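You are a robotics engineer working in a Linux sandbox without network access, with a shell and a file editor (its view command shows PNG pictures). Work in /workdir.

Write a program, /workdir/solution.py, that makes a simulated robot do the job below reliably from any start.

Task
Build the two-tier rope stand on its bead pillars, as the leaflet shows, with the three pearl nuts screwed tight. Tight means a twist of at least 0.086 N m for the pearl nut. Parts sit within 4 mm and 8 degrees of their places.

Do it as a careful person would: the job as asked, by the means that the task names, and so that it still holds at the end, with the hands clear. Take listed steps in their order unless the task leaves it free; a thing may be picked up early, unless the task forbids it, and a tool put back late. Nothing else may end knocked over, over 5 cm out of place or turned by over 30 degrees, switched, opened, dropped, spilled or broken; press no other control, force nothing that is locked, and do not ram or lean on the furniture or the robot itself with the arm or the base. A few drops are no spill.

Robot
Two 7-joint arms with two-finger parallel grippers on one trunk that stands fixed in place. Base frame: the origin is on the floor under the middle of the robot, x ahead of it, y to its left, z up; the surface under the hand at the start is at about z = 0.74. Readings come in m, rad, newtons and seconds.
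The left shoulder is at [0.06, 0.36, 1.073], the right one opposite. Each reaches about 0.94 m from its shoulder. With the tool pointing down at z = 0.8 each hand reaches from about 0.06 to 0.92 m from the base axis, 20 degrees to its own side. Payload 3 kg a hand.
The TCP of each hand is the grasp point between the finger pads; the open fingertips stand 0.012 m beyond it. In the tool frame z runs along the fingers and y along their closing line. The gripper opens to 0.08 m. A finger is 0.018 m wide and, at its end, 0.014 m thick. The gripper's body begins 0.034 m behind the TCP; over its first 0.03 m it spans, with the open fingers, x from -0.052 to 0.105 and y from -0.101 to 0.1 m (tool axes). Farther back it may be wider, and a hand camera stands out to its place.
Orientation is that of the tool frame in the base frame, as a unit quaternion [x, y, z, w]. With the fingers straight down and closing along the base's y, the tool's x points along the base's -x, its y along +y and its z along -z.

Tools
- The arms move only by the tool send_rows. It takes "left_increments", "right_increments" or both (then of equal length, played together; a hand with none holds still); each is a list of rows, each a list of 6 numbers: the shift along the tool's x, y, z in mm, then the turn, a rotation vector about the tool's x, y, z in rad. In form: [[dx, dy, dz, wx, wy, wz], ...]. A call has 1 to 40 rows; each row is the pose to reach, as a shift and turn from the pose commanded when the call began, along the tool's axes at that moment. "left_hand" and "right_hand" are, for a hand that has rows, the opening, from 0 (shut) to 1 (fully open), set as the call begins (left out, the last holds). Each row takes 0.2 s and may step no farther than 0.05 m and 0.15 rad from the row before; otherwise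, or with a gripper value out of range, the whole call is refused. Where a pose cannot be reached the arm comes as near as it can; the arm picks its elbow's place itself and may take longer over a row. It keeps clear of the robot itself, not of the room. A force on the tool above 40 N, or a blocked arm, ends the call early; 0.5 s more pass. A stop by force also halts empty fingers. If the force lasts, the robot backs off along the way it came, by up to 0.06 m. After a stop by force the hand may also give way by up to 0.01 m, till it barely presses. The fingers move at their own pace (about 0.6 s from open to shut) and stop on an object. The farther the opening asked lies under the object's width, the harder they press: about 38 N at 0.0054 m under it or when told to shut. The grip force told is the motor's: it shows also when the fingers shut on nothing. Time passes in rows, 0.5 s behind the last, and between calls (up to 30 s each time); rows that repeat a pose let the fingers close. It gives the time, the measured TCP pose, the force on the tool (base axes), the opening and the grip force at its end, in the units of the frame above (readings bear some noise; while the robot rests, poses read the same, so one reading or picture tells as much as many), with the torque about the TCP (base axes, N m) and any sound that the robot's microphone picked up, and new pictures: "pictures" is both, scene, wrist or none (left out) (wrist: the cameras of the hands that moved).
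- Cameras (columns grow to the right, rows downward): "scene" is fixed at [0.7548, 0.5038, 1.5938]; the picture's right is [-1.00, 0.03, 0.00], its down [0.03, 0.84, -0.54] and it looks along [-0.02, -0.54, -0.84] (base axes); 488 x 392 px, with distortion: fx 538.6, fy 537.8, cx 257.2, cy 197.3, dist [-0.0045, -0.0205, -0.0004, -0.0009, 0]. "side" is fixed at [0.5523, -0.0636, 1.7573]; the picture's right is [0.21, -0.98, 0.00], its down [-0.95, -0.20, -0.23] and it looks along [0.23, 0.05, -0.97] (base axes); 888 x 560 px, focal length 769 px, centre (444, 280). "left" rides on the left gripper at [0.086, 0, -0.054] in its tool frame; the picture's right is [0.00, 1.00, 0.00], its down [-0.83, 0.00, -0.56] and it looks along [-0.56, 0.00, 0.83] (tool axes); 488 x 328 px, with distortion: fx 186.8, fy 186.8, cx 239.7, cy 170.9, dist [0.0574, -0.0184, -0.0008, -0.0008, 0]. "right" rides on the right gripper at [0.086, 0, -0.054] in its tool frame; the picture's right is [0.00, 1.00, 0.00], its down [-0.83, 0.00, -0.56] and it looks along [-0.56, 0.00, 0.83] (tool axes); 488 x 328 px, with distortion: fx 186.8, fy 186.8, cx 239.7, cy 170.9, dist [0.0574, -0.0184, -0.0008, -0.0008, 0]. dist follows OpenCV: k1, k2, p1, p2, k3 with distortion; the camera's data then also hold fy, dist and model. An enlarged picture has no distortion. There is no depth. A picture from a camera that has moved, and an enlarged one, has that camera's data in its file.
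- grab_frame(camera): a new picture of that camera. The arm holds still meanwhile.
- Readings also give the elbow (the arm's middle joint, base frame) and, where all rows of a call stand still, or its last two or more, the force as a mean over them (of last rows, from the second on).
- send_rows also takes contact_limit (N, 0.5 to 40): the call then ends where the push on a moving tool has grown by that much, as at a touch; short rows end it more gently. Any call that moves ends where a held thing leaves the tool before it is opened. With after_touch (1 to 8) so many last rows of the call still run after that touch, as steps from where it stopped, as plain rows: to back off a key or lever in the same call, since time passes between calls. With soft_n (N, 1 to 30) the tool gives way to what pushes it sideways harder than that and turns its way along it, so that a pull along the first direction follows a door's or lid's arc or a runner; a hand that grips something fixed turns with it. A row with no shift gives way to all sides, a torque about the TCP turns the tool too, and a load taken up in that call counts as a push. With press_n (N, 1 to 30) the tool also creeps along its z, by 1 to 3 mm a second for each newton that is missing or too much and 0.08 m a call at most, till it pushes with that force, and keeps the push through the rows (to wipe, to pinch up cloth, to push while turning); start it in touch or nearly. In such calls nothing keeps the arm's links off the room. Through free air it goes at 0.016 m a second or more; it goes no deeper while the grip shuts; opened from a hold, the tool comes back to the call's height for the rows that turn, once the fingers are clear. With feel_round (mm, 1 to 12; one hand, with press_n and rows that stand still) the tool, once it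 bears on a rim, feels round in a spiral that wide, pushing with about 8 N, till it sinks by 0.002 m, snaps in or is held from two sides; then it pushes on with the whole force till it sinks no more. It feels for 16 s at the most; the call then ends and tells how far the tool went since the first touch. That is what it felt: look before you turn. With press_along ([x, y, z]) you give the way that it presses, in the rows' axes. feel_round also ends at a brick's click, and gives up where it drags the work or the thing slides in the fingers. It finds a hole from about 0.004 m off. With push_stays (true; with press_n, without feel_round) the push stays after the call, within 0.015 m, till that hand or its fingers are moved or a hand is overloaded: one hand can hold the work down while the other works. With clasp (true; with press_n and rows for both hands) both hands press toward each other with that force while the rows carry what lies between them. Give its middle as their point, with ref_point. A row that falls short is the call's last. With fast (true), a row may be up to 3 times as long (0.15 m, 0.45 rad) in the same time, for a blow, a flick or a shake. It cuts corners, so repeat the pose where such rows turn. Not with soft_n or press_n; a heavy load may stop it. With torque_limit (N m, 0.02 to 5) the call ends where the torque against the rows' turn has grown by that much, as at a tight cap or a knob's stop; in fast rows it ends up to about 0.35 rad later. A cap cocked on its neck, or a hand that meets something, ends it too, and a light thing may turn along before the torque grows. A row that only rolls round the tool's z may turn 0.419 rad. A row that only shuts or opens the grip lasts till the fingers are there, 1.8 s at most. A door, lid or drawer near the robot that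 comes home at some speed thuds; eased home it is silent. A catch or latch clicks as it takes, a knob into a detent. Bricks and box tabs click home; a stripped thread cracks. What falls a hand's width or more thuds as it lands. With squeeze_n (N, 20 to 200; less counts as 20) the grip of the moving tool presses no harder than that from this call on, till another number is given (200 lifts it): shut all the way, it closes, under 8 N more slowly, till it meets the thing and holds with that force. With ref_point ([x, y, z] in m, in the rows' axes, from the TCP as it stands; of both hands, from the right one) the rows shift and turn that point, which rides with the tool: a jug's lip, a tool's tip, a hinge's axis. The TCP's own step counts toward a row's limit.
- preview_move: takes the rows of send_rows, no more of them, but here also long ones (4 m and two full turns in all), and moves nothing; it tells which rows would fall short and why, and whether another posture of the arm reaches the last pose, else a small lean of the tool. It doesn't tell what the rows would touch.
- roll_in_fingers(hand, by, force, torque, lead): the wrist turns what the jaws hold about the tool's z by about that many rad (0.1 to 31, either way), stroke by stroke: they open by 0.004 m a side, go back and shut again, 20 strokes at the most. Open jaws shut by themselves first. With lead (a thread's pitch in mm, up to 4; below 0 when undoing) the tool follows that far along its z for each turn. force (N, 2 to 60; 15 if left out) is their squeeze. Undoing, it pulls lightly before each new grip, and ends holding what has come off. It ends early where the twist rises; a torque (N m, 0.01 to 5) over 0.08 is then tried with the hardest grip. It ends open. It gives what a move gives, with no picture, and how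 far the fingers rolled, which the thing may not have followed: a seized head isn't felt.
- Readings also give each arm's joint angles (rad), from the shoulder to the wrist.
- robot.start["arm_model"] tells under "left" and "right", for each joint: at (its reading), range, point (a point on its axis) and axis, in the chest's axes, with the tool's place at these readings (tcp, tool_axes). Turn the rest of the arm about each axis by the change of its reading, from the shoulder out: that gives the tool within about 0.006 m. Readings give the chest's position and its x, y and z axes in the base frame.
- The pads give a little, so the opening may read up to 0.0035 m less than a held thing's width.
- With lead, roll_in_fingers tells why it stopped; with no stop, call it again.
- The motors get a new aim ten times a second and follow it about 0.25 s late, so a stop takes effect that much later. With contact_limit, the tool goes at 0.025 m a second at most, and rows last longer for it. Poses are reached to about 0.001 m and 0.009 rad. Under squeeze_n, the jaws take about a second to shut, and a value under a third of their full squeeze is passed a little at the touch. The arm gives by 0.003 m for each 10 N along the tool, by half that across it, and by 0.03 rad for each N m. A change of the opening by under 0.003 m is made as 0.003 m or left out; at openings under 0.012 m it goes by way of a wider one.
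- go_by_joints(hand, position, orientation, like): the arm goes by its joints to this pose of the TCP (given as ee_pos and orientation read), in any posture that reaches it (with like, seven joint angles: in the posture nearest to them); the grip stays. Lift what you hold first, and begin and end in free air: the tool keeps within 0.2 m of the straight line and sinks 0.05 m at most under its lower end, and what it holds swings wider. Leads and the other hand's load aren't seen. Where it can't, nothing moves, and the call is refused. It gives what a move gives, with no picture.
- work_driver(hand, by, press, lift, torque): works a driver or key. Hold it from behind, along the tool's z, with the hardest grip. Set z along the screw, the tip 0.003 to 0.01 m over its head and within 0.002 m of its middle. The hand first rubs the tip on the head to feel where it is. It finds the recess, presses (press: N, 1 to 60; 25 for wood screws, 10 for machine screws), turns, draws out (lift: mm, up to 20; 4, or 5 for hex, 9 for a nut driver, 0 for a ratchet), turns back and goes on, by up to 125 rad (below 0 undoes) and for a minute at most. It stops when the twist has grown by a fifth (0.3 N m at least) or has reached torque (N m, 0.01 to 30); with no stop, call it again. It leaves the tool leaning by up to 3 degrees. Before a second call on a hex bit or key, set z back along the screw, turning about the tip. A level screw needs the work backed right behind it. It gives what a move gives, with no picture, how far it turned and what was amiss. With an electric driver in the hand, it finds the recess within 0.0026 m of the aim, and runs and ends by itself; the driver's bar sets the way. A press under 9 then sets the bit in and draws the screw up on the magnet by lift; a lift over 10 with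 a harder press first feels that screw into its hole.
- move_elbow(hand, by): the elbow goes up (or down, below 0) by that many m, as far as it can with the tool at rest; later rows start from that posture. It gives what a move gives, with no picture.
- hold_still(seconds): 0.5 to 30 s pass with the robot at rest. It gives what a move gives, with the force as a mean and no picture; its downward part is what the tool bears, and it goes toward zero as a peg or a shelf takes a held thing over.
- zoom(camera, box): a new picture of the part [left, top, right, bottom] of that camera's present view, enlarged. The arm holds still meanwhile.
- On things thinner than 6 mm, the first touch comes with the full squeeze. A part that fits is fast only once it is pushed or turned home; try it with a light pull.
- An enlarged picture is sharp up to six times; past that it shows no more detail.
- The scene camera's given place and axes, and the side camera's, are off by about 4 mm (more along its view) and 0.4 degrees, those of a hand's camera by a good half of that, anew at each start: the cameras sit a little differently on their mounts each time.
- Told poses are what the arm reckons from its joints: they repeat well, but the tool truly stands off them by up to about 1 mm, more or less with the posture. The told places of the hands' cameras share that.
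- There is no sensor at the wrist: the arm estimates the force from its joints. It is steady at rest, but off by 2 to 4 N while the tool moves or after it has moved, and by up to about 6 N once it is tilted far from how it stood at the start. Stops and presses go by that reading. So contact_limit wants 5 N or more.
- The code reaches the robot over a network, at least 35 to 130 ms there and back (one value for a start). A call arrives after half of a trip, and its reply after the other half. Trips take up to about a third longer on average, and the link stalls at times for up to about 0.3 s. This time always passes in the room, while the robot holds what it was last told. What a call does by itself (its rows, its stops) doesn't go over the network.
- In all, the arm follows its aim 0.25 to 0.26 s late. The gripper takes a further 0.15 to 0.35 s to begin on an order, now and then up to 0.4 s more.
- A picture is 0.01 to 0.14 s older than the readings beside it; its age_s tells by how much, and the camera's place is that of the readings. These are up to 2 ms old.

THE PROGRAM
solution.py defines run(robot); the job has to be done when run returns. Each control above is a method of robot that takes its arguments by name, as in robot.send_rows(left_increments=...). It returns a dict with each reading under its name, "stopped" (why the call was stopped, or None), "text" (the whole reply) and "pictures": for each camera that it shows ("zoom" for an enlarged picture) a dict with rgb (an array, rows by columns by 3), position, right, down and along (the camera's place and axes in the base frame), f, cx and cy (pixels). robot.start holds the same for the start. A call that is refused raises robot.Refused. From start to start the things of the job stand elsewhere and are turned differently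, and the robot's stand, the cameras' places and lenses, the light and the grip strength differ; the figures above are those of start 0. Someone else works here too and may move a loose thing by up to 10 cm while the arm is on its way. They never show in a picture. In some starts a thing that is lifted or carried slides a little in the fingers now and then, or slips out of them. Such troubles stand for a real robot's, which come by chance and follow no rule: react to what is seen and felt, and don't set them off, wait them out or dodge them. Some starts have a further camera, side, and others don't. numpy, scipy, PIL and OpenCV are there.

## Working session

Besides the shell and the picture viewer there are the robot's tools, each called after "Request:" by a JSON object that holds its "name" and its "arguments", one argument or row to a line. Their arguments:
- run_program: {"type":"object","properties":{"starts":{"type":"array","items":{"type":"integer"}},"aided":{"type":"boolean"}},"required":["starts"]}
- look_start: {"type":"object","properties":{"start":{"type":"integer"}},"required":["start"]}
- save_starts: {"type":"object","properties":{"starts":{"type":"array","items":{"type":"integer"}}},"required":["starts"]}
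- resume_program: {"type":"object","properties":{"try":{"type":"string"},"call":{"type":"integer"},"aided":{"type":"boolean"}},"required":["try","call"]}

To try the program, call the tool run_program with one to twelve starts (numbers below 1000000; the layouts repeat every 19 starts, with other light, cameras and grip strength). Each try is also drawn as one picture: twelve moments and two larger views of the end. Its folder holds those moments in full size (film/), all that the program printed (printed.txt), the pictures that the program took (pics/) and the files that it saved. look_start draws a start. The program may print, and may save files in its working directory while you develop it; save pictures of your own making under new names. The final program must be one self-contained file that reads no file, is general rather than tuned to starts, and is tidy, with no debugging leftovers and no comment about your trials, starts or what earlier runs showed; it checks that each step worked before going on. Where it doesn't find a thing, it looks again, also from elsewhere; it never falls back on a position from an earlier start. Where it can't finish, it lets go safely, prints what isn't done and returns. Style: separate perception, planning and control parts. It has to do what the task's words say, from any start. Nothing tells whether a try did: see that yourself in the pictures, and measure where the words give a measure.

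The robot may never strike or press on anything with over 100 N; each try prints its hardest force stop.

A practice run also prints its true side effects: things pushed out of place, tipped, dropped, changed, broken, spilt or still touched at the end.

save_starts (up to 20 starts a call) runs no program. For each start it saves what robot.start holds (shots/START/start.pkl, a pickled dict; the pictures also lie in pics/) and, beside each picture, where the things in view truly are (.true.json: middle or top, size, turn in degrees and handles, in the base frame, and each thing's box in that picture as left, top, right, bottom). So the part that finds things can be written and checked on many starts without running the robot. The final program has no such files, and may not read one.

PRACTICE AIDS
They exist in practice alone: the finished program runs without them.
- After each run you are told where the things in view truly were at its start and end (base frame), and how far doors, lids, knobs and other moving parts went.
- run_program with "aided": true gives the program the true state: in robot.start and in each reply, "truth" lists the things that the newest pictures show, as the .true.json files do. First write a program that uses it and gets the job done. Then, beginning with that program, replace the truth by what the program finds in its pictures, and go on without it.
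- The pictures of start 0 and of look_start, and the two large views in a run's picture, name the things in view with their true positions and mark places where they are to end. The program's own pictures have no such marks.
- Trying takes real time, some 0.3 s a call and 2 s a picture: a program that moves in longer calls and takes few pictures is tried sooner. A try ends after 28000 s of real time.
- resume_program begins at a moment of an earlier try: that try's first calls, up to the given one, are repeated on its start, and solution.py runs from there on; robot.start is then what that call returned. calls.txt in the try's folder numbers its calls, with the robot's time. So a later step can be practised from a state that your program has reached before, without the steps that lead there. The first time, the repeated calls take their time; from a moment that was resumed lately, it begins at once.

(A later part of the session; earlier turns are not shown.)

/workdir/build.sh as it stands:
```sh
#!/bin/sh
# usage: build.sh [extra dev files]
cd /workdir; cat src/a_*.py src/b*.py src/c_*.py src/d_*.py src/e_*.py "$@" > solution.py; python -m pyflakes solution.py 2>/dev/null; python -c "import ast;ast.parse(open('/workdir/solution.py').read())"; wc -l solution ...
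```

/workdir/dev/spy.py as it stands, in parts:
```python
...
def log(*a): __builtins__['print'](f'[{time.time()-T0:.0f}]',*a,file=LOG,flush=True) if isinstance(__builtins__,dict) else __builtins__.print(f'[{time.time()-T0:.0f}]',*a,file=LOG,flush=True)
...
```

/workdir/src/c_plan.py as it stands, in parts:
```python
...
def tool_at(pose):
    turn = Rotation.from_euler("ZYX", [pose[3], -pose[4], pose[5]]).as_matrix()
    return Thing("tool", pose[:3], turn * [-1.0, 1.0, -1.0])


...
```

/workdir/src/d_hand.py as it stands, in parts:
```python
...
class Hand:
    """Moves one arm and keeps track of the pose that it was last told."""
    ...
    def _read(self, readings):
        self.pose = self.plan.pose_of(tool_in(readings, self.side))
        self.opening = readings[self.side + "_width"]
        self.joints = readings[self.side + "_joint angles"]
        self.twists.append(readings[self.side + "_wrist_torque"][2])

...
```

```bash
cd /workdir; cat src/b1_view.py src/b2_shapes.py
```

```text
# ======================================================================================
# Perception: pictures, and fitting outlines to their edges
# ======================================================================================

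def sample(image, pixels):
    """The image between its pixels; `pixels` is rows x columns x 2."""
    return cv2.remap(image, pixels.astype(np.float32), None, cv2.INTER_LINEAR, borderMode=cv2.BORDER_REPLICATE)


def gradient(image):
    return (cv2.Sobel(image, -1, 1, 0) + 1j * cv2.Sobel(image, -1, 0, 1)) / 8


def crests(strength, angle):
    """Where an edge is stronger than to either side of it."""
    here = np.dstack(np.meshgrid(np.arange(strength.shape[1]), np.arange(strength.shape[0])))
    across = np.dstack([np.cos(angle), np.sin(angle)])
    return (strength >= sample(strength, here + across)) & (strength >= sample(strength, here - across))


class View:
    """One picture of a hand's camera, free of distortion, with the tool as it stood."""

    def __init__(self, picture, camera, tool, opening):
        self.camera, self.tool, self.opening = camera, tool, opening
        self.focal = np.array([picture["f"], picture.get("fy", picture["f"])])
        self.centre = np.array([picture["cx"], picture["cy"]])
        self.rgb = np.asarray(picture["rgb"], np.float32)
        self.size = np.array(self.rgb.shape[1::-1])
        self.usable = np.ones(self.rgb.shape[:2], np.uint8)
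        if picture.get("dist") is not None:
            matrix = np.r_[np.c_[np.diag(self.focal), self.centre], [UP]]
            source = cv2.initUndistortRectifyMap(
                matrix, np.asarray(picture["dist"], float), None, matrix, tuple(self.size.tolist()), cv2.CV_32FC2)[0]
            self.rgb = sample(self.rgb, source)
            self.usable &= ((source > 0) & (source < self.size - 1)).all(2)
        self.usable[:3] = self.usable[-3:] = self.usable[:, :3] = self.usable[:, -3:] = 0
        self.free = self.usable.copy()  # less the fingers
        for box in finger_boxes(opening):
            corners = self.project(tool.at(np.array(np.meshgrid(*box.T)).reshape(3, -1).T))
            cv2.fillConvexPoly(self.free, cv2.convexHull(corners.astype(np.int32)), 0)
        self._blurred = {}

    def project(self, points):
        local = (points - self.camera.place) @ self.camera.turn
        return self.centre + self.focal * local[..., :2] / np.maximum(local[..., 2:], 0.005)

    def on_level(self, pixels, level):
        """Where the rays through these pixels meet a level; far off if they don't."""
        rays = np.c_[(pixels - self.centre) / self.focal, np.ones(len(pixels))] @ self.camera.turn.T
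        return self.camera.place + rays * (level - self.camera.place[2]) / np.minimum(rays[:, 2:], -1e-3)

    def off_ray(self, place, points):
        """How far these points lie from the line of sight through a place."""
        return np.linalg.norm(np.cross(points - place, unit(place - self.camera.place)), axis=-1)

    def look_up(self, image, pixels):
        """The nearest pixels' values; the border stands for all beyond it."""
        index = np.clip(np.rint(pixels).astype(int), 0, self.size - 1)
        return image[index[..., 1], index[..., 0]]

    def sees(self, points, blockers=()):
        """Whether points are in the picture and behind neither the fingers nor these balls."""
        seen = self.look_up(self.free, self.project(points)) > 0
        blockers = np.reshape(blockers, (-1, 4))
        sight, to_ball = points - self.camera.place, blockers[:, :3] - self.camera.place
        length, ahead = np.linalg.norm(sight, axis=1, keepdims=True), unit(sight) @ to_ball.T
        nearest = np.clip(ahead, 0, length)
        return seen & ((to_ball ** 2).sum(1) - nearest * (2 * ahead - nearest) > blockers[:, 3] ** 2).all(1)

    @cached_property
    def tone(self):
        """Logarithmic colour, in which a shadow changes neither contrast nor hue."""
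        return np.log(cv2.GaussianBlur(self.rgb, (0, 0), 1.0) + 12)

    @cached_property
    def hue(self):
        return self.tone - self.tone.mean(2, keepdims=True)

    @cached_property
    def blueness(self):
        return self.tone[..., 2] - self.tone[..., 0]

    @cached_property
    def edges(self):
        """Thin edges as complex numbers up to 1: of any colour (angles doubled), and around blue."""
        doubled = (gradient(self.tone) ** 2).sum(2)
        strength = np.sqrt(np.abs(doubled)).astype(np.float32)
        faint = max(2.5 * np.percentile(strength, 30), 0.012)
        any_colour = crests(strength, np.angle(doubled) / 2) * doubled / (strength ** 2 + faint ** 2)
        outward = -gradient(cv2.GaussianBlur(self.blueness, (0, 0), 0.8))
        strength = np.abs(outward).astype(np.float32)
        around_blue = crests(strength, np.angle(outward)) * outward * strength / (strength ** 2 + 0.04 ** 2)
        return np.dstack([any_colour, around_blue]).astype(np.complex64)

    def soft_edges(self, blur):
        """The edges, widened to about so many pixels."""
        blur = 2 ** (np.round(2 * np.log2(np.clip(blur, 1, 16))) / 2)
        if blur not in self._blurred:
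            soft = cv2.GaussianBlur(self.edges.view(np.float32), (0, 0), blur) * np.float32(2.4 * blur)
            soft = soft.view(np.complex64)
            self._blurred[blur] = soft / np.maximum(np.abs(soft), 1) * self.usable[..., None]
        return self._blurred[blur]


@dataclass
class Outline:
    """Points of a thing where a view should show an edge, with the edge's outward direction there."""
    view: View
    points: np.ndarray
    normals: np.ndarray  # in the picture, as complex numbers
    blue: np.ndarray  # where the inside is known to be the bluer side

    def __add__(self, other):
        return Outline(self.view, np.r_[self.points, other.points], np.r_[self.normals, other.normals],
                       np.r_[self.blue, other.blue])

    def only(self, kept):
        return Outline(self.view, self.points[kept], self.normals[kept], self.blue[kept])

    def visible(self, blockers=()):
        return self.only(self.view.sees(self.points, blockers))

    @cached_property
    def pixels(self):
        return self.view.project(self.points)

    def motion(self, pivot, freedom):
        """How the pixels move with each of the freedoms, given as rows of a shift and a spin."""
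        moves = freedom[:, None, :3] + np.cross(freedom[:, None, 3:], self.points - pivot)
        return (self.view.project(self.points + 0.01 * moves) - self.pixels) / 0.01

    def match(self, pixels, blur):
        """How well each of these pixels lies on an edge of the right direction, up to 1."""
        found = self.view.look_up(self.view.soft_edges(blur), pixels)
        return np.where(self.blue, found[..., 1] / self.normals, found[..., 0] / self.normals ** 2).real

    def offsets(self, reach):
        """How far outside each point the clearest near edge lies, in pixels, and how clear it is."""
        steps = np.arange(-reach - 2, reach + 2.1, 0.5)
        spots = self.normals[:, None, None] * (steps + 1j * np.arange(-2, 3)[:, None])
        spots = self.pixels[:, None, None] + np.stack([spots.real, spots.imag], -1)
        profile = sample(self.view.rgb, spots.reshape(len(spots), -1, 2)).reshape(*spots.shape[:3], 3).mean(1)
        slope = (profile[:, 4:] - profile[:, :-4]) / (profile.mean(1, keepdims=True) + 12)
        strength = np.linalg.norm(slope, axis=2) * ~(self.blue[:, None] & (slope[..., 2] > slope[..., 0]))
        before, here, after = strength[:, :-2], strength[:, 1:-1], strength[:, 2:]
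        steps = steps[3:-3]
        merit = here * (here >= np.maximum(before, after)) * np.exp(-(steps / reach) ** 2)
        best = np.arange(len(merit)), merit.argmax(1)
        between = 0.25 * (after - before)[best] / np.maximum((2 * here - before - after)[best], 1e-6)
        return steps[best[1]] + np.clip(between, -0.25, 0.25), merit[best] ** 2 / (merit[best] ** 2 + 0.06 ** 2)


def freedoms(shift, spin=0.0, axes=np.eye(3)):
    """How far a thing may be off along and about these axes, as rows of a shift and a spin."""
    spread = np.r_[np.broadcast_to(shift, 3), np.broadcast_to(spin, 3)]
    return (spread[:, None] * np.kron(np.eye(2), axes.T))[spread > 0]


def fit(guess, freedom, outlines_of):
    """Moves a thing within its freedoms till its outlines lie on edges. Gives it and the share that do."""
    random = np.random.default_rng(0)
    count = len(freedom)

    def state(change):
        thing = guess.moved(*np.split(change @ freedom, 2))
        outlines = [outline for outline in outlines_of(thing) if len(outline.points) >= 6]
        return thing, outlines, [outline.motion(thing.place, freedom) for outline in outlines]

    # A shrinking random search finds the right edges among all others.
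    change, spread = np.zeros(count), np.eye(count)
    for _ in range(7):
        _, outlines, motions = state(change)
        if not outlines:
            return guess, 0.0
        trials = random.multivariate_normal(np.zeros(count), spread, 700)
        merit = -0.004 * ((change + trials) ** 2).sum(1)
        for outline, motion in zip(outlines, motions):
            moves = np.tensordot(trials, motion, 1)
            merit += outline.match(outline.pixels + moves, 0.3 * moves.std()).mean(1) / len(outlines)
        best = trials[np.argsort(merit)[-14:]]
        change = change + best.mean(0)
        spread = np.atleast_2d(np.cov(best.T)) + 0.04 * spread

    # Weighted least squares then settles it between the pixels.
    for reach in (4, 3, 2, 2):
        _, outlines, motions = state(change)
        stiffness, pull = np.eye(count), -change
        for outline, motion in zip(outlines, motions):
            offset, clear = outline.offsets(reach)
            across = motion[..., 0] * outline.normals.real + motion[..., 1] * outline.normals.imag
            weight = 40 / len(offset) * clear / (1 + (2.5 * offset / reach) ** 2)
            stiffness += across * weight @ across.T
            pull += across * weight @ offset
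        change = change + np.linalg.solve(stiffness, pull)
    thing, outlines, _ = state(change)
    shares = [max(outline.match(outline.pixels, 1.4).mean(), 0.01) for outline in outlines]
    return thing, np.exp(np.mean(np.log(shares))) if shares else 0.0


# ======================================================================================
# Perception: what the parts look like
# ======================================================================================

def lathe(profile):
    """Points on the round body with these (radius, height) rings."""
    return np.concatenate([radius * circle(72) + height * UP for radius, height in profile])


BEAD_SHAPE = lathe((np.sqrt(BEAD_RADIUS ** 2 * (1 - s ** 2) + BEAD_FACE ** 2 * s ** 2), s * BEAD_HEIGHT / 2)
                   for s in np.linspace(-1, 1, 15))
BALL_SHAPE = lathe((BALL_RADIUS * np.cos(a), BALL_RADIUS * np.sin(a)) for a in np.linspace(-1.5, 1.5, 25))
COLLAR_SHAPE = lathe([(COLLAR_RADIUS, -BALL_HEIGHT), (COLLAR_RADIUS, COLLAR_HEIGHT - BALL_HEIGHT)])
TOP_SHAPE = lathe((RIM_RADIUS["small"] + 0.005, height) for height in (-0.002, RIM_HEIGHT["small"] + 0.004))
TIP_RINGS = [(0.002, 0.0), (ROD_RADIUS, -0.0016)]
BEAD_HOLE_RINGS = [(0.0049, BEAD_HEIGHT / 2), (0.0037, BEAD_HEIGHT / 2 - 0.0012)]
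TRAY_HOLE_RINGS = [(0.00505, 0.0), (0.0041, -0.0011)]

# Edges of one fingertip in the tool frame, y counted from the pad.
PAD_EDGES = 0.001 * np.array([
    [(8.46, 1.00, 9.52), (8.46, 13.00, 9.52)],
    [(8.46, 9.56, 7.42), (8.46, 9.58, -4.88)],
    [(8.46, 14.31, 7.42), (8.46, 14.42, -4.88)],
    [(7.46, 8.45, -5.73), (-8.54, 9.19, -5.03)],
    [(-9.54, 8.50, -5.45), (-9.54, 1.50, -5.35)],
])


def joined(outlines):
    return reduce(Outline.__add__, outlines)


def contour(view, cloud, count):
    """The outline of the convex body around these points."""
    pixels = view.project(cloud)
    loop = cv2.convexHull(pixels.astype(np.float32), returnPoints=False)[:, 0]
    loop = np.r_[loop, loop[0]]
    sides = np.diff(pixels[loop] @ [1, 1j])
    way = np.r_[0, np.cumsum(np.abs(sides))]
    marks = (np.arange(count) + 0.5) / count * way[-1]
    points = np.stack([np.interp(marks, way, cloud[loop, k]) for k in range(3)], 1)
    along = sides[np.searchsorted(way, marks) - 1]
    return Outline(view, points, -1j * along / np.abs(along), np.zeros(count, bool))


def line_edge(view, points, tangents, blue=False):
    along = (view.project(points + 1e-4 * tangents) - view.project(points)) @ [1, 1j] + 1e-12
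    return Outline(view, points, -1j * along / np.abs(along), np.full(len(points), blue))


def outside(outline, cloud):
    """The part of an outline that is not in front of or behind the convex body around these points."""
    hull = cv2.convexHull(outline.view.project(cloud).astype(np.float32))
    return outline.only([cv2.pointPolygonTest(hull, pixel, False) < 0 for pixel in outline.pixels.tolist()])


def bead_outline(view, bead):
    """The bead's contour and, if one is turned to the camera, a face with its hole."""
    outline = contour(view, bead.at(BEAD_SHAPE), 72)
    facing = unit(view.camera.place - bead.place) @ bead.axis
    if abs(facing) > 0.35:
        for ring in [(BEAD_FACE, BEAD_HEIGHT / 2)] + BEAD_HOLE_RINGS:
            outline += contour(view, bead.at(np.sign(facing) * lathe([ring])), 16)
    return outline


def nut_outline(view, nut):
    ball, collar = nut.at(BALL_SHAPE), nut.at(COLLAR_SHAPE)
    return outside(contour(view, ball, 72), collar) + outside(contour(view, collar, 72), ball)


def part_outline(view, part):
    return nut_outline(view, part) if part.kind == "nut" else bead_outline(view, part)


def rim_outline(view, tray):
    """Both sides of the blue rope."""
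    middle = tray.at(RIM_RADIUS[tray.kind] * circle(72) + RIM_HEIGHT[tray.kind] * UP)
    tangents = np.cross(tray.axis, unit(middle - middle.mean(0)))
    aside = ROPE_RADIUS * unit(np.cross(tangents, middle - view.camera.place))
    return line_edge(view, middle + aside, tangents, True) + line_edge(view, middle - aside, -tangents, True)


def rod_outline(view, stand, rod, bare):
    """The top of a rod, over this length."""
    tip = stand.sites(ROD_TOP)[rod]
    stud = tip + lathe(TIP_RINGS + [(ROD_RADIUS, -STUD_LENGTH)])
    outline = contour(view, tip + lathe(TIP_RINGS[:1]), 10) + contour(view, stud, 24)
    if bare > STUD_LENGTH:
        shaft = tip + lathe([(ROD_RADIUS, -STUD_LENGTH), (ROD_RADIUS, -bare)])
        outline += outside(contour(view, shaft, 8 + int(bare / 0.002)), stud)
    return outline


def holes_outline(view, tray):
    return joined(contour(view, site + lathe([ring]) @ tray.turn.T, 16)
                  for site in tray.sites(FLOOR["small"]) for ring in TRAY_HOLE_RINGS)


def pads_outline(view, tool):
    outlines = []
    for side in (1, -1):
        for ends in PAD_EDGES:
            ends = tool.at((ends + [0, view.opening / 2, 0]) * [1, side, 1])
            outlines.append(line_edge(view, np.linspace(*ends, 12), unit(ends[1] - ends[0])))
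    outline = joined(outlines)
    return outline.only(view.look_up(view.usable, outline.pixels) > 0)
```

```bash
cd /workdir; cat src/b3_find.py src/b4_eye.py; cat dev/spy.py
```

```text
# ======================================================================================
# Perception: finding and measuring the parts
# ======================================================================================

BLUE = 0.25  # log(blue / red) above which a colour counts as blue
RING = circle(48)[:, :2]
SIGHT = 0.42  # beyond this distance a hand's camera shows too little of a bead


def locate_camera(views):
    """The camera's true place in the tool frame, from close views of both fingertips, and the fit's share."""
    tool = views[0].tool
    tool, share = fit(tool, freedoms(0.003, 0.004), lambda t: [pads_outline(view, t) for view in views])
    return views[0].camera.within(tool), share


def is_blue(view, place):
    """Whether much of a bead's disc here is blue; its flat face may glare white."""
    inside = place + np.concatenate([radius * circle(12) for radius in (0.007, 0.0108, 0.0125)]) @ view.camera.turn.T
    return (view.look_up(view.blueness, view.project(inside)) > BLUE).mean() > 0.4


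def round_spots(view, world, blockers=()):
    """Places over the board or a tray where something of a bead's size and roundness shows, the clearest first."""
    pixels = np.mgrid[4:view.size[0] - 4:1.5, 4:view.size[1] - 4:1.5].reshape(2, -1).T
    places = []
    for level in {world.board} | {middle[2] for middle, _ in world.floors()}:
        over = view.on_level(pixels, level + BEAD_RADIUS)
        places.append(over[world.level_under(over) == level])
    places = np.concatenate(places)
    places = places[np.linalg.norm(places - view.camera.place, axis=1) < SIGHT]
    places = places[view.sees(places, blockers)]
    sight = unit(places - view.camera.place)
    aside = unit(np.cross(sight, view.camera.turn[:, 1]))
    around = circle(20)[:, :2] @ np.stack([aside, np.cross(sight, aside)], 1)
    merit = np.zeros(len(places))
    for radius in (BEAD_RADIUS, BALL_RADIUS + 0.0005):
        ring = view.project(places[:, None] + radius * around)
        normals = 1j * (np.roll(ring, 1, 1) - np.roll(ring, -1, 1)) @ [1, 1j]
        normals /= np.abs(normals)
        found = view.look_up(view.soft_edges(1.4) * view.free[..., None], ring)
        for match in (found[..., 0] / normals ** 2, found[..., 1] / normals):
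            merit = np.maximum(merit, match.real.mean(1))
    spots = []
    while merit.max(initial=0) > 0.42:
        best = merit.argmax()
        hues = [view.look_up(view.hue, view.project(places[best] + radius * around[best])) for radius in (0.007, 0.021)]
        if np.linalg.norm(np.subtract(*np.median(hues, 1))) > 0.04:  # a shadow has the hue of what is around it
            spots.append(places[best])
        merit[view.off_ray(places[best], places) < 0.02] = 0
    return spots


def best_fit(fits):
    """The first of these fits, unless a later and freer one is clearly better."""
    return reduce(lambda best, other: other if other[1] > best[1] + 0.07 else best, fits)


def fit_part(view, guess, freedom, blockers=()):
    """Like `fit` for a bead or nut; the share counts less if little of it is in view."""
    part, share = fit(guess, freedom, lambda moved: [part_outline(view, moved).visible(blockers)])
    shown = len(part_outline(view, part).visible(blockers).points)
    return part, share * min(shown / 50, 1.0) * (is_blue(view, part.place) == (part.kind == "blue"))


def recognise(view, spot, blockers=()):
    """The bead or nut, standing or lying, that a close view shows near this spot, or None."""
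    sight = unit(spot - view.camera.place)
    slide = np.r_[sight, 0, 0, 0] * 0.008
    kinds = ["blue"] if is_blue(view, spot) else ["pearl", "nut"]

    def best_of(guesses, spin):
        fits = [fit_part(view, guess, np.r_[freedoms(0.0025, spin, guess.turn), [slide]], blockers)
                for guess in guesses]
        return max(fits, key=lambda found: found[1])

    found = best_of([Thing(kind, spot + sight / sight[2] * (STANDING[kind] - BEAD_RADIUS)) for kind in kinds], 0.0)
    if found[1] < 0.75:
        lying = [Thing(kind, spot, rotation(np.pi / 2 * way)) for kind in kinds
                 for way in circle(12)[:12 if kind == "nut" else 6]]
        found = best_fit([found, best_of(lying, (0.25, 0.25, 0.0))])
    part, share = found
    if part.kind != "nut" and part.axis[2] < 0:
        part = part.flipped()
    return part if share > 0.56 else None


def blue_rings(view, count=3):
    """The clearest ellipses of thin blue in a view, each as the matrix of its cone of rays."""
    random = np.random.default_rng(0)
    blue = (view.blueness > BLUE).astype(np.uint8) & view.free
    depth = cv2.distanceTransform(blue, cv2.DIST_L2, 5)
    ridge = np.argwhere((depth > 0) & (depth > cv2.dilate(depth, np.ones((5, 5))) - 0.5))[:, ::-1].astype(np.float32)
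    for _ in range(count):
        if len(ridge) < 60:
            return
        best, best_merit = None, 0.3
        for _ in range(4000):
            near = ridge[np.linalg.norm(ridge - random.choice(ridge), axis=1) < random.uniform(80, 400)]
            middle, axes, angle = cv2.fitEllipse(near[random.integers(len(near), size=5)])
            if not (np.isfinite([*middle, *axes, angle]).all() and 30 < min(axes) <= max(axes) < 600):
                continue
            shape = rotation(np.radians(angle) * UP)[:2, :2] * axes / 2
            on, within, beyond = view.look_up(blue, middle + np.multiply.outer([1, 0.8, 1.2], RING @ shape.T)).mean(1)
            if on - within - beyond > best_merit:
                best, best_merit = (np.array(middle), shape), on - within - beyond
        if best is None:
            return
        to_circle = np.linalg.solve(best[1], np.c_[np.diag(view.focal), view.centre - best[0]])
        yield to_circle.T @ to_circle - np.outer(UP, UP)
        ridge = ridge[np.abs(np.linalg.norm(np.linalg.solve(best[1], (ridge - best[0]).T), axis=0) - 1) > 0.12]


def trays_behind(view, cone, kind):
    """The two poses of a tray whose rim would give this cone of rays."""
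    (low, mid, high), axes = np.linalg.eigh(cone)
    for sign in (1, -1):
        normal = unit(axes @ [np.sqrt(mid - low), 0, sign * np.sqrt(high - mid)])
        middle = np.linalg.solve(cone, normal)
        middle *= RIM_RADIUS[kind] * mid / np.sqrt(-low * high) / (normal @ middle)
        if middle[2] > 0:
            normal = -normal
        axis = view.camera.turn @ normal
        turn = Rotation.align_vectors([axis], [UP])[0].as_matrix()
        yield Thing(kind, view.camera.at(middle * np.sign(middle[2])) - RIM_HEIGHT[kind] * axis, turn)


def fit_rim(view, guess, freedom, blockers=()):
    """Like `fit` for a tray's rim; the share is 0 unless a good part of it is in view."""
    tray, share = fit(guess, freedom, lambda moved: [rim_outline(view, moved).visible(blockers)])
    return tray, share * (len(rim_outline(view, tray).visible(blockers).points) >= 40)


def best_yaw(tray, outline_of):
    """The tray, turned about its axis to where its rods or holes fit best."""
    def merit(turned):
        outline = outline_of(turned)
        return outline.match(outline.pixels, 1.4).sum()
    return max((tray.moved(0.0, angle * tray.axis) for angle in np.arange(-THIRD / 2, THIRD / 2, 0.025)), key=merit)


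def rods_outline(view, stand, world, blockers=()):
    """What shows of the rods, or of the nuts on them, if the stand is here."""
    outlines = []
    for rod in range(3):
        bare = STUD_LENGTH if world.top_on else ROD_TOP - FLOOR["large"] - world.beads_on[rod] * BEAD_HEIGHT
        if rod in world.nut_turn:
            outlines.append(nut_outline(view, world.nut_seat(rod).within(world.stand).on(stand)))
        else:
            outlines.append(rod_outline(view, stand, rod, bare))
    return joined(outlines).visible(blockers)


def fit_stand(views, guess, freedom, world, blockers=()):
    """The stand from its rods and from the uppermost rim, which only the first view is to show."""
    def outlines_of(stand):
        upper = Thing("small", stand.at(PILLAR_TOP * UP)) if world.top_on else stand
        rim = rim_outline(views[0], upper).visible(blockers)
        return [rim] + [rods_outline(view, stand, world, blockers) for view in views]
    return fit(guess, freedom, outlines_of)


def fit_top(view, close, guess, freedom, blockers=()):
    """The small tray from its rim and, in the close view, its holes; two of them have to show."""
    tray, share = fit(guess, freedom, lambda moved: [
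        rim_outline(view, moved).visible(blockers), holes_outline(close, moved).visible(blockers)])
    return tray, share * (close.sees(tray.sites(FLOOR["small"]), blockers).sum() >= 2)


# ======================================================================================
# Perception: a hand's camera
# ======================================================================================

SURE = 0.4  # the share of an outline that has to lie on edges
ARM_REACH = 0.9


class Eye:
    """Takes pictures with one hand's camera and keeps the world up to date with what they show."""

    def __init__(self, robot, side, world, shoulders):
        self.robot, self.side, self.world, self.shoulders = robot, side, world, shoulders
        told = robot.start["pictures"][side]
        axes = Rotation.from_matrix(np.transpose([told["right"], told["down"], told["along"]])).as_matrix()
        self.mount = Thing("camera", np.array(told["position"]), axes).within(tool_in(robot.start, side))
        self.calibrated = False
        self.view = None

    def look(self):
        """Takes a wide view once the arm has come to rest."""
        readings = self.robot.hold_still(seconds=0.5)
        tool = tool_in(readings, self.side)
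        picture = self.robot.grab_frame(camera=self.side)["pictures"][self.side]
        self.view = View(picture, self.mount.on(tool), tool, readings[self.side + "_width"])

    def close_up(self, place, radius):
        """An enlarged view of what is within this radius of a place."""
        view = self.view
        depth = max((place - view.camera.place) @ view.camera.axis, radius)
        half = view.size * np.clip(radius / depth * view.focal[1] / view.size[1], 1 / 12, 1 / 2)
        middle = np.clip(view.project(place), half, view.size - half)
        box = np.rint(np.r_[middle - half, middle + half]).astype(int).tolist()
        picture = self.robot.zoom(camera=self.side, box=box)["pictures"]["zoom"]
        return View(picture, view.camera, view.tool, view.opening)

    def calibrate(self):
        """Finds where the camera truly sits on the hand, by the open fingertips."""
        self.look()
        tips = self.view.tool.at(np.outer([1, -1], [0, 0.575 * self.view.opening, 0]))
        mount, share = locate_camera([self.close_up(tip, 0.02) for tip in tips])
        if share > 0.5:
            self.mount, self.calibrated = mount, True

    def _in_hand(self):
        return [self.world.held[self.side].on(self.view.tool)] if self.side in self.world.held else []

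    def _blockers(self, without=()):
        return np.r_[self.world.obstacles(without), balls_of(self._in_hand())]

    def _round_blockers(self):
        """Beads and nuts only: what may hide a rod or a rim, but is neither."""
        things = self.world.loose + self.world.fitted() + self._in_hand()
        return balls_of(thing for thing in things if not thing.is_tray)

    # ---- looking for things ----

    def search(self):
        """Looks for whatever is not accounted for."""
        self.look()
        if self.world.stand_lost:
            self._find_stand()
        if self.world.stand_lost:
            return
        for rod, seat in self.world.open_seats().items():
            if seat.kind in self.world.missing() and self.sees_on(seat):
                self.world.fill(rod)
        if "small" in self.world.missing():
            self._find_top()
        self.note_parts()

    def _rims(self, kind):
        """Trays of this kind that the view's blue rings could belong to, with no regard to their turn."""
        for cone in blue_rings(self.view):
            for guess in trays_behind(self.view, cone, kind):
                if guess.tilt < 1.1 and -0.03 < guess.place[2] - self.world.board < 0.14:
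                    slide = np.r_[0.008 * unit(guess.place - self.view.camera.place), 0, 0, 0]
                    freedom = np.r_[freedoms(0.003, (0.06, 0.06, 0.0), guess.turn), [slide]]
                    tray, share = fit_rim(self.view, guess, freedom, self._round_blockers())
                    if share > SURE:
                        yield tray

    def _find_stand(self):
        world = self.world
        for rim in self._rims("small" if world.top_on else "large"):
            place = rim.place - PILLAR_TOP * world.top_on * UP
            if rim.tilt > 0.08 or abs(place[2] - world.board) > 0.025:
                continue
            guess = Thing("large", place, world.stand.turn if world.stand else np.eye(3))
            guess = best_yaw(guess, lambda stand: rods_outline(self.view, stand, world))
            stand, share = fit_stand([self.view], guess, freedoms(0.002, (0.0, 0.0, 0.02)), world)
            if share > SURE + 0.05:
                world.stand, world.stand_lost, world.board = stand, False, stand.place[2]
                return

    def _find_top(self):
        found, blockers = [], self._round_blockers()
        for rim in self._rims("small"):
            close = self.close_up(rim.place, 0.065)
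            guess = best_yaw(rim, lambda tray: holes_outline(close, tray).visible(blockers))
            found.append(fit_top(self.view, close, guess, freedoms(0.002, 0.02), blockers))
        tray, share = max(found, key=lambda fitted: fitted[1], default=(None, 0.0))
        if share > SURE + 0.05:
            self.world.loose.append(self._at_rest(tray))

    @staticmethod
    def _at_rest(tray):
        """A tray that seems all but level is level."""
        return Thing(tray.kind, tray.place, rotation(tray.yaw * UP)) if tray.tilt < 0.03 else tray

    def note_parts(self, trusted=None):
        """Takes a closer look at each bead or nut that shows where none was, or not where one was."""
        view, world = self.view, self.world
        hiding = balls_of(thing for thing in world.fitted() + self._in_hand() if not thing.is_tray)
        spots = round_spots(view, world, hiding)
        confirmed = []
        for part in [thing for thing in world.loose if not thing.is_tray]:
            shows = any(view.off_ray(part.place, spot) < 0.006 for spot in spots)
            around = part.place + 0.018 * circle(12) @ view.camera.turn.T
            near = np.linalg.norm(part.place - view.camera.place) < 0.8 * SIGHT
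            if part is trusted or shows and is_blue(view, part.place) == (part.kind == "blue"):
                confirmed.append(part)
            elif near and view.sees(around, self._blockers([part])).all():
                world.loose.remove(part)
                spots.append(view.on_level(view.project(part.place[None]), part.ground + BEAD_RADIUS)[0])
        for spot in spots:
            if apart(spot, self.shoulders).min() < ARM_REACH and view.sees(spot[None], balls_of(confirmed))[0]:
                confirmed += self._note_part(spot, confirmed)

    def _note_part(self, spot, confirmed):
        """Adds the part that a close view shows at this spot, if any. In a tray only a missed one is believed."""
        world = self.world
        believed = world.missing() if world.level_under(spot) > world.board else NAMES
        stale = [thing for thing in world.loose if not thing.is_tray and apart(thing.place, spot) < 0.02]
        part = recognise(self.close_up(spot, 0.03), spot, self._blockers(stale)) if believed else None
        certain = world.obstacles(without=[thing for thing in world.loose if thing not in confirmed])
        if part is None or part.kind not in believed or gap_between(part.balls, certain) < -0.008:
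            return []
        world.loose = [thing for thing in world.loose if thing not in stale] + [part]
        return [part]

    # ---- measuring things that are known ----

    def measure_loose(self, thing):
        """A loose thing's exact pose, from close by."""
        self.look()
        tilt = 0.0 if thing.stands else 0.08
        if thing.is_tray:
            freedom = freedoms(0.003, (tilt / 2, tilt / 2, 0.03), thing.turn)
            found, share = fit_top(self.view, self.close_up(thing.place, 0.065), thing, freedom, self._round_blockers())
        else:
            freedom = freedoms(0.003, (tilt, tilt, 0.0), thing.turn)
            found, share = fit_part(self.close_up(thing.place, 0.028), thing, freedom, self._blockers([thing]))
        there = share > SURE + 0.1
        self.world.loose.remove(thing)
        if there:
            self.world.loose.append(found)
        self.note_parts(trusted=found)
        if not there:
            raise Setback(f"the {NAMES[thing.kind]} is not where it was")
        return found

    def measure_stand(self, close_views=()):
        """Places the stand anew by the last view and by these close ones."""
        world, blockers = self.world, self._round_blockers()
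        covers = [thing.at(TOP_SHAPE) for thing in self._in_hand() if thing.is_tray]
        if covers:  # only a part of the rim shows beside a tray in the hand
            stand, share = fit(world.stand, freedoms((0.003, 0.003, 0.0007)), lambda moved: [
                outside(rim_outline(self.view, moved).visible(blockers), covers[0])])
        else:
            views = [self.view, *close_views]
            stand, share = best_fit(
                fit_stand(views, world.stand, freedoms((shift, shift, 0.001), (0.0, 0.0, spin)), world, blockers)
                for shift, spin in ((0.003, 0.02), (0.008, 0.1)))
        if share < SURE:
            world.stand_lost = True
            raise Setback("the stand is not where it was")
        world.stand = stand
        return stand

    def measure_held(self):
        """Finds how the held thing sits in the fingers, which may have let it slide. Gives the close view."""
        tool, thing = self.view.tool, self._in_hand()[0]
        if thing.is_tray:
            close = self.close_up(thing.place, 0.065)
            fits = [fit_top(self.view, close, thing, freedoms(*spread)) for spread in ((0.002, 0.025), (0.006, 0.12))]
        else:
            close = self.close_up(thing.place - 0.006 * UP, 0.03)
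            fits = [fit_part(close, thing, freedoms((0.0025, 0.0007, 0.0025), (0.0, spin, 0.0), tool.turn))
                    for spin in (0.0, 0.25)]
        found, share = best_fit(fits)
        if share > SURE:
            self.world.held[self.side] = found.within(tool)
        return close

    def sees_on(self, seat):
        """The thing that the last view shows on this seat, or None."""
        if not self.view.sees(seat.place[None])[0]:
            return None
        if seat.is_tray:
            found, share = fit_rim(self.view, seat, freedoms(0.002, (0.02, 0.02, 0.0)), self._round_blockers())
        else:
            others = balls_of(thing for thing in self.world.fitted()
                              if not thing.is_tray and apart(thing.place, seat.place) > 0.01)
            found, share = fit_part(self.close_up(seat.place, 0.03), seat, freedoms(0.0015), others)
        placed = np.linalg.norm(found.place - seat.place) < 0.004 and found.stands
        return found if placed and share > SURE - 0.05 else None

# ---------------- dev wrapper (not part of the final program) ----------------
import pickle,time,traceback
LOG=open('log.txt','a');T0=time.time();REC=open('rec.pkl','ab')
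def log(*a): __builtins__['print'](f'[{time.time()-T0:.0f}]',*a,file=LOG,flush=True) if isinstance(__builtins__,dict) else __builtins__.print(f'[{time.time()-T0:.0f}]',*a,file=LOG,flush=True)
_print=print
def print(*a): log('PRINT',*a);_print(*a)
np.set_printoptions(precision=4,suppress=True,linewidth=250)
KIND={'pillar bead':'blue','pillar pearl':'pearl','pearl nut':'nut','large rope tray':'large','small rope tray':'small'}
class Spy:
    def __init__(s,r): s.r=r;s.start=r.start;s.Refused=r.Refused;s.state=r.start;s.truth=r.start.get('truth');s.n=0;s.hook=None
    def __getattr__(s,name):
        def f(**kw):
            r=getattr(s.r,name)(**kw);s.n+=1
            if 'left_ee_pos' in r: s.state=r
            if r.get('truth') is not None and r.get('pictures') and name!='zoom': s.truth=r['truth']
            ex=[l for l in r['text'].split('\n') if not l.startswith(('left_','right_','chest','time')) and 'joints allow' not in l and 'times;' not in l]
            if name=='send_rows':
                sd='left' if 'left_increments' in kw else 'right'
                log('  ',s.n,r['time'],sd[0],r[sd+'_ee_pos'],'w',r[sd+'_width'],r[sd+'_grasp_force'],'f',r[sd+'_wrist_force'],'tz',r[sd+'_wrist_torque'][2],'q',np.round(r[sd+'_joint angles'],1).tolist(),{k:round(float(v),3) for k,v in kw.items() if 'incr' not in k},'|'.join(ex)[:260])
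            return r
        return f
def err(t):
    c=[x for x in SPY.truth or [] if KIND.get(x['name'])==t.kind]
    if not c: return ''
    mid=t.at({'nut':-0.005,'large':0.052,'small':0.0113}.get(t.kind,0)*UP)
    x=min(c,key=lambda x:np.linalg.norm(x['centre']-mid))
    return f"ERR {np.round((mid-x['centre'])*1000,1)} tilt {np.degrees(t.tilt):.0f}/{x['tilt']}"+(f" dyaw {np.degrees(wrap(t.yaw-np.radians(x['yaw']+90),THIRD)):.1f}" if t.is_tray else '')
def show(t): return f'{t.kind} {t.place} tilt {np.degrees(t.tilt):.0f}' if isinstance(t,Thing) else t.side if isinstance(t,Hand) else str(np.r_[t[:3],np.degrees(t[3:]).round()]) if isinstance(t,np.ndarray) and len(t)==6 else str(t)
def traced(cls,name):
    f=getattr(cls,name)
    def g(self,*a,**k):
        log('>',SPY.n,name,*[show(x) for x in a if not callable(x)]);return f(self,*a,**k)
    setattr(cls,name,g)
for _n in('survey','get_clear','slide_stand','put_on','pick_up','set_down','screw_nut','nip_up','finish','nudge','tighten_nut'): traced(Job,_n)
def fitlog(name):
    f=globals()[name]
    def g(*a,**k):
        r=f(*a,**k)
        if name=='recognise': log('    ~',SPY.n,name,a[1],r and show(r),r and err(r))
        elif name=='locate_camera': log('    ~',SPY.n,name,r[0].place,round(r[1],2))
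        elif traceback.extract_stack(limit=3)[-2].name!='best_of' and traceback.extract_stack(limit=3)[-3].name!='best_of': log('    ~',SPY.n,name,show(r[0]),'share',round(float(r[1]),2),err(r[0]))
        return r
    globals()[name]=g
for _n in('recognise','locate_camera','fit_part','fit_stand','fit_top','fit_rim'): fitlog(_n)
_V=View.__init__
def _vi(self,picture,camera,tool,opening):
    _V(self,picture,camera,tool,opening);d={k:v for k,v in picture.items() if k!='rgb'}
    pickle.dump(dict(n=SPY.n,pic=d,png=cv2.imencode('.png',np.asarray(picture['rgb']))[1],camera=(camera.place,camera.turn),tool=(tool.place,tool.turn),opening=opening,truth=SPY.truth),REC);REC.flush()
View.__init__=_vi
_run=run
def run(robot):
    global SPY
    SPY=Spy(robot)
    try: (globals().get('dev_run') or _run)(SPY)
    except Exception: log('CRASH',traceback.format_exc());raise
```

```bash
cd /workdir; cp -r src old/src_026; sed -i "s/^PDROP=.*/PDROP={'blue':0.15,'pearl':0.25,'small':0.9,'nut':0.4};FR={'blue':(0.6,1),'pearl':(0.6,1),'small':(0.1,1),'nut':(0.6,1)}/" dev/inj.py
cat > dev/unw.py <<'EOF'

# ---- dev only: unwind with a low threshold ----
def _unwind(self):
    first, tool = self.robot.start[self.side + "_joint angles"], tool_at(self.aim)
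    log('UNWIND?',self.side,np.round(self.joints,2),np.round(first,2))
    if abs(self.joints[0] - first[0]) > 0.12:
        try:
            r=self.robot.go_by_joints(hand=self.side, position=tool.place.tolist(), like=list(first),
                                               orientation=Rotation.from_matrix(tool.turn).as_quat().tolist())
            old=self.aim.copy();self._read(r)
            self.aim = self.pose.copy();log('UNWOUND',np.round(self.joints,2),self.aim-old,r['stopped'],r['time'])
        except self.robot.Refused as e: log('UNWIND refused',e)
Hand.unwind=_unwind
EOF
./build.sh dev/spy.py dev/inj.py dev/unw.py
```

```text
1944 solution.py
```

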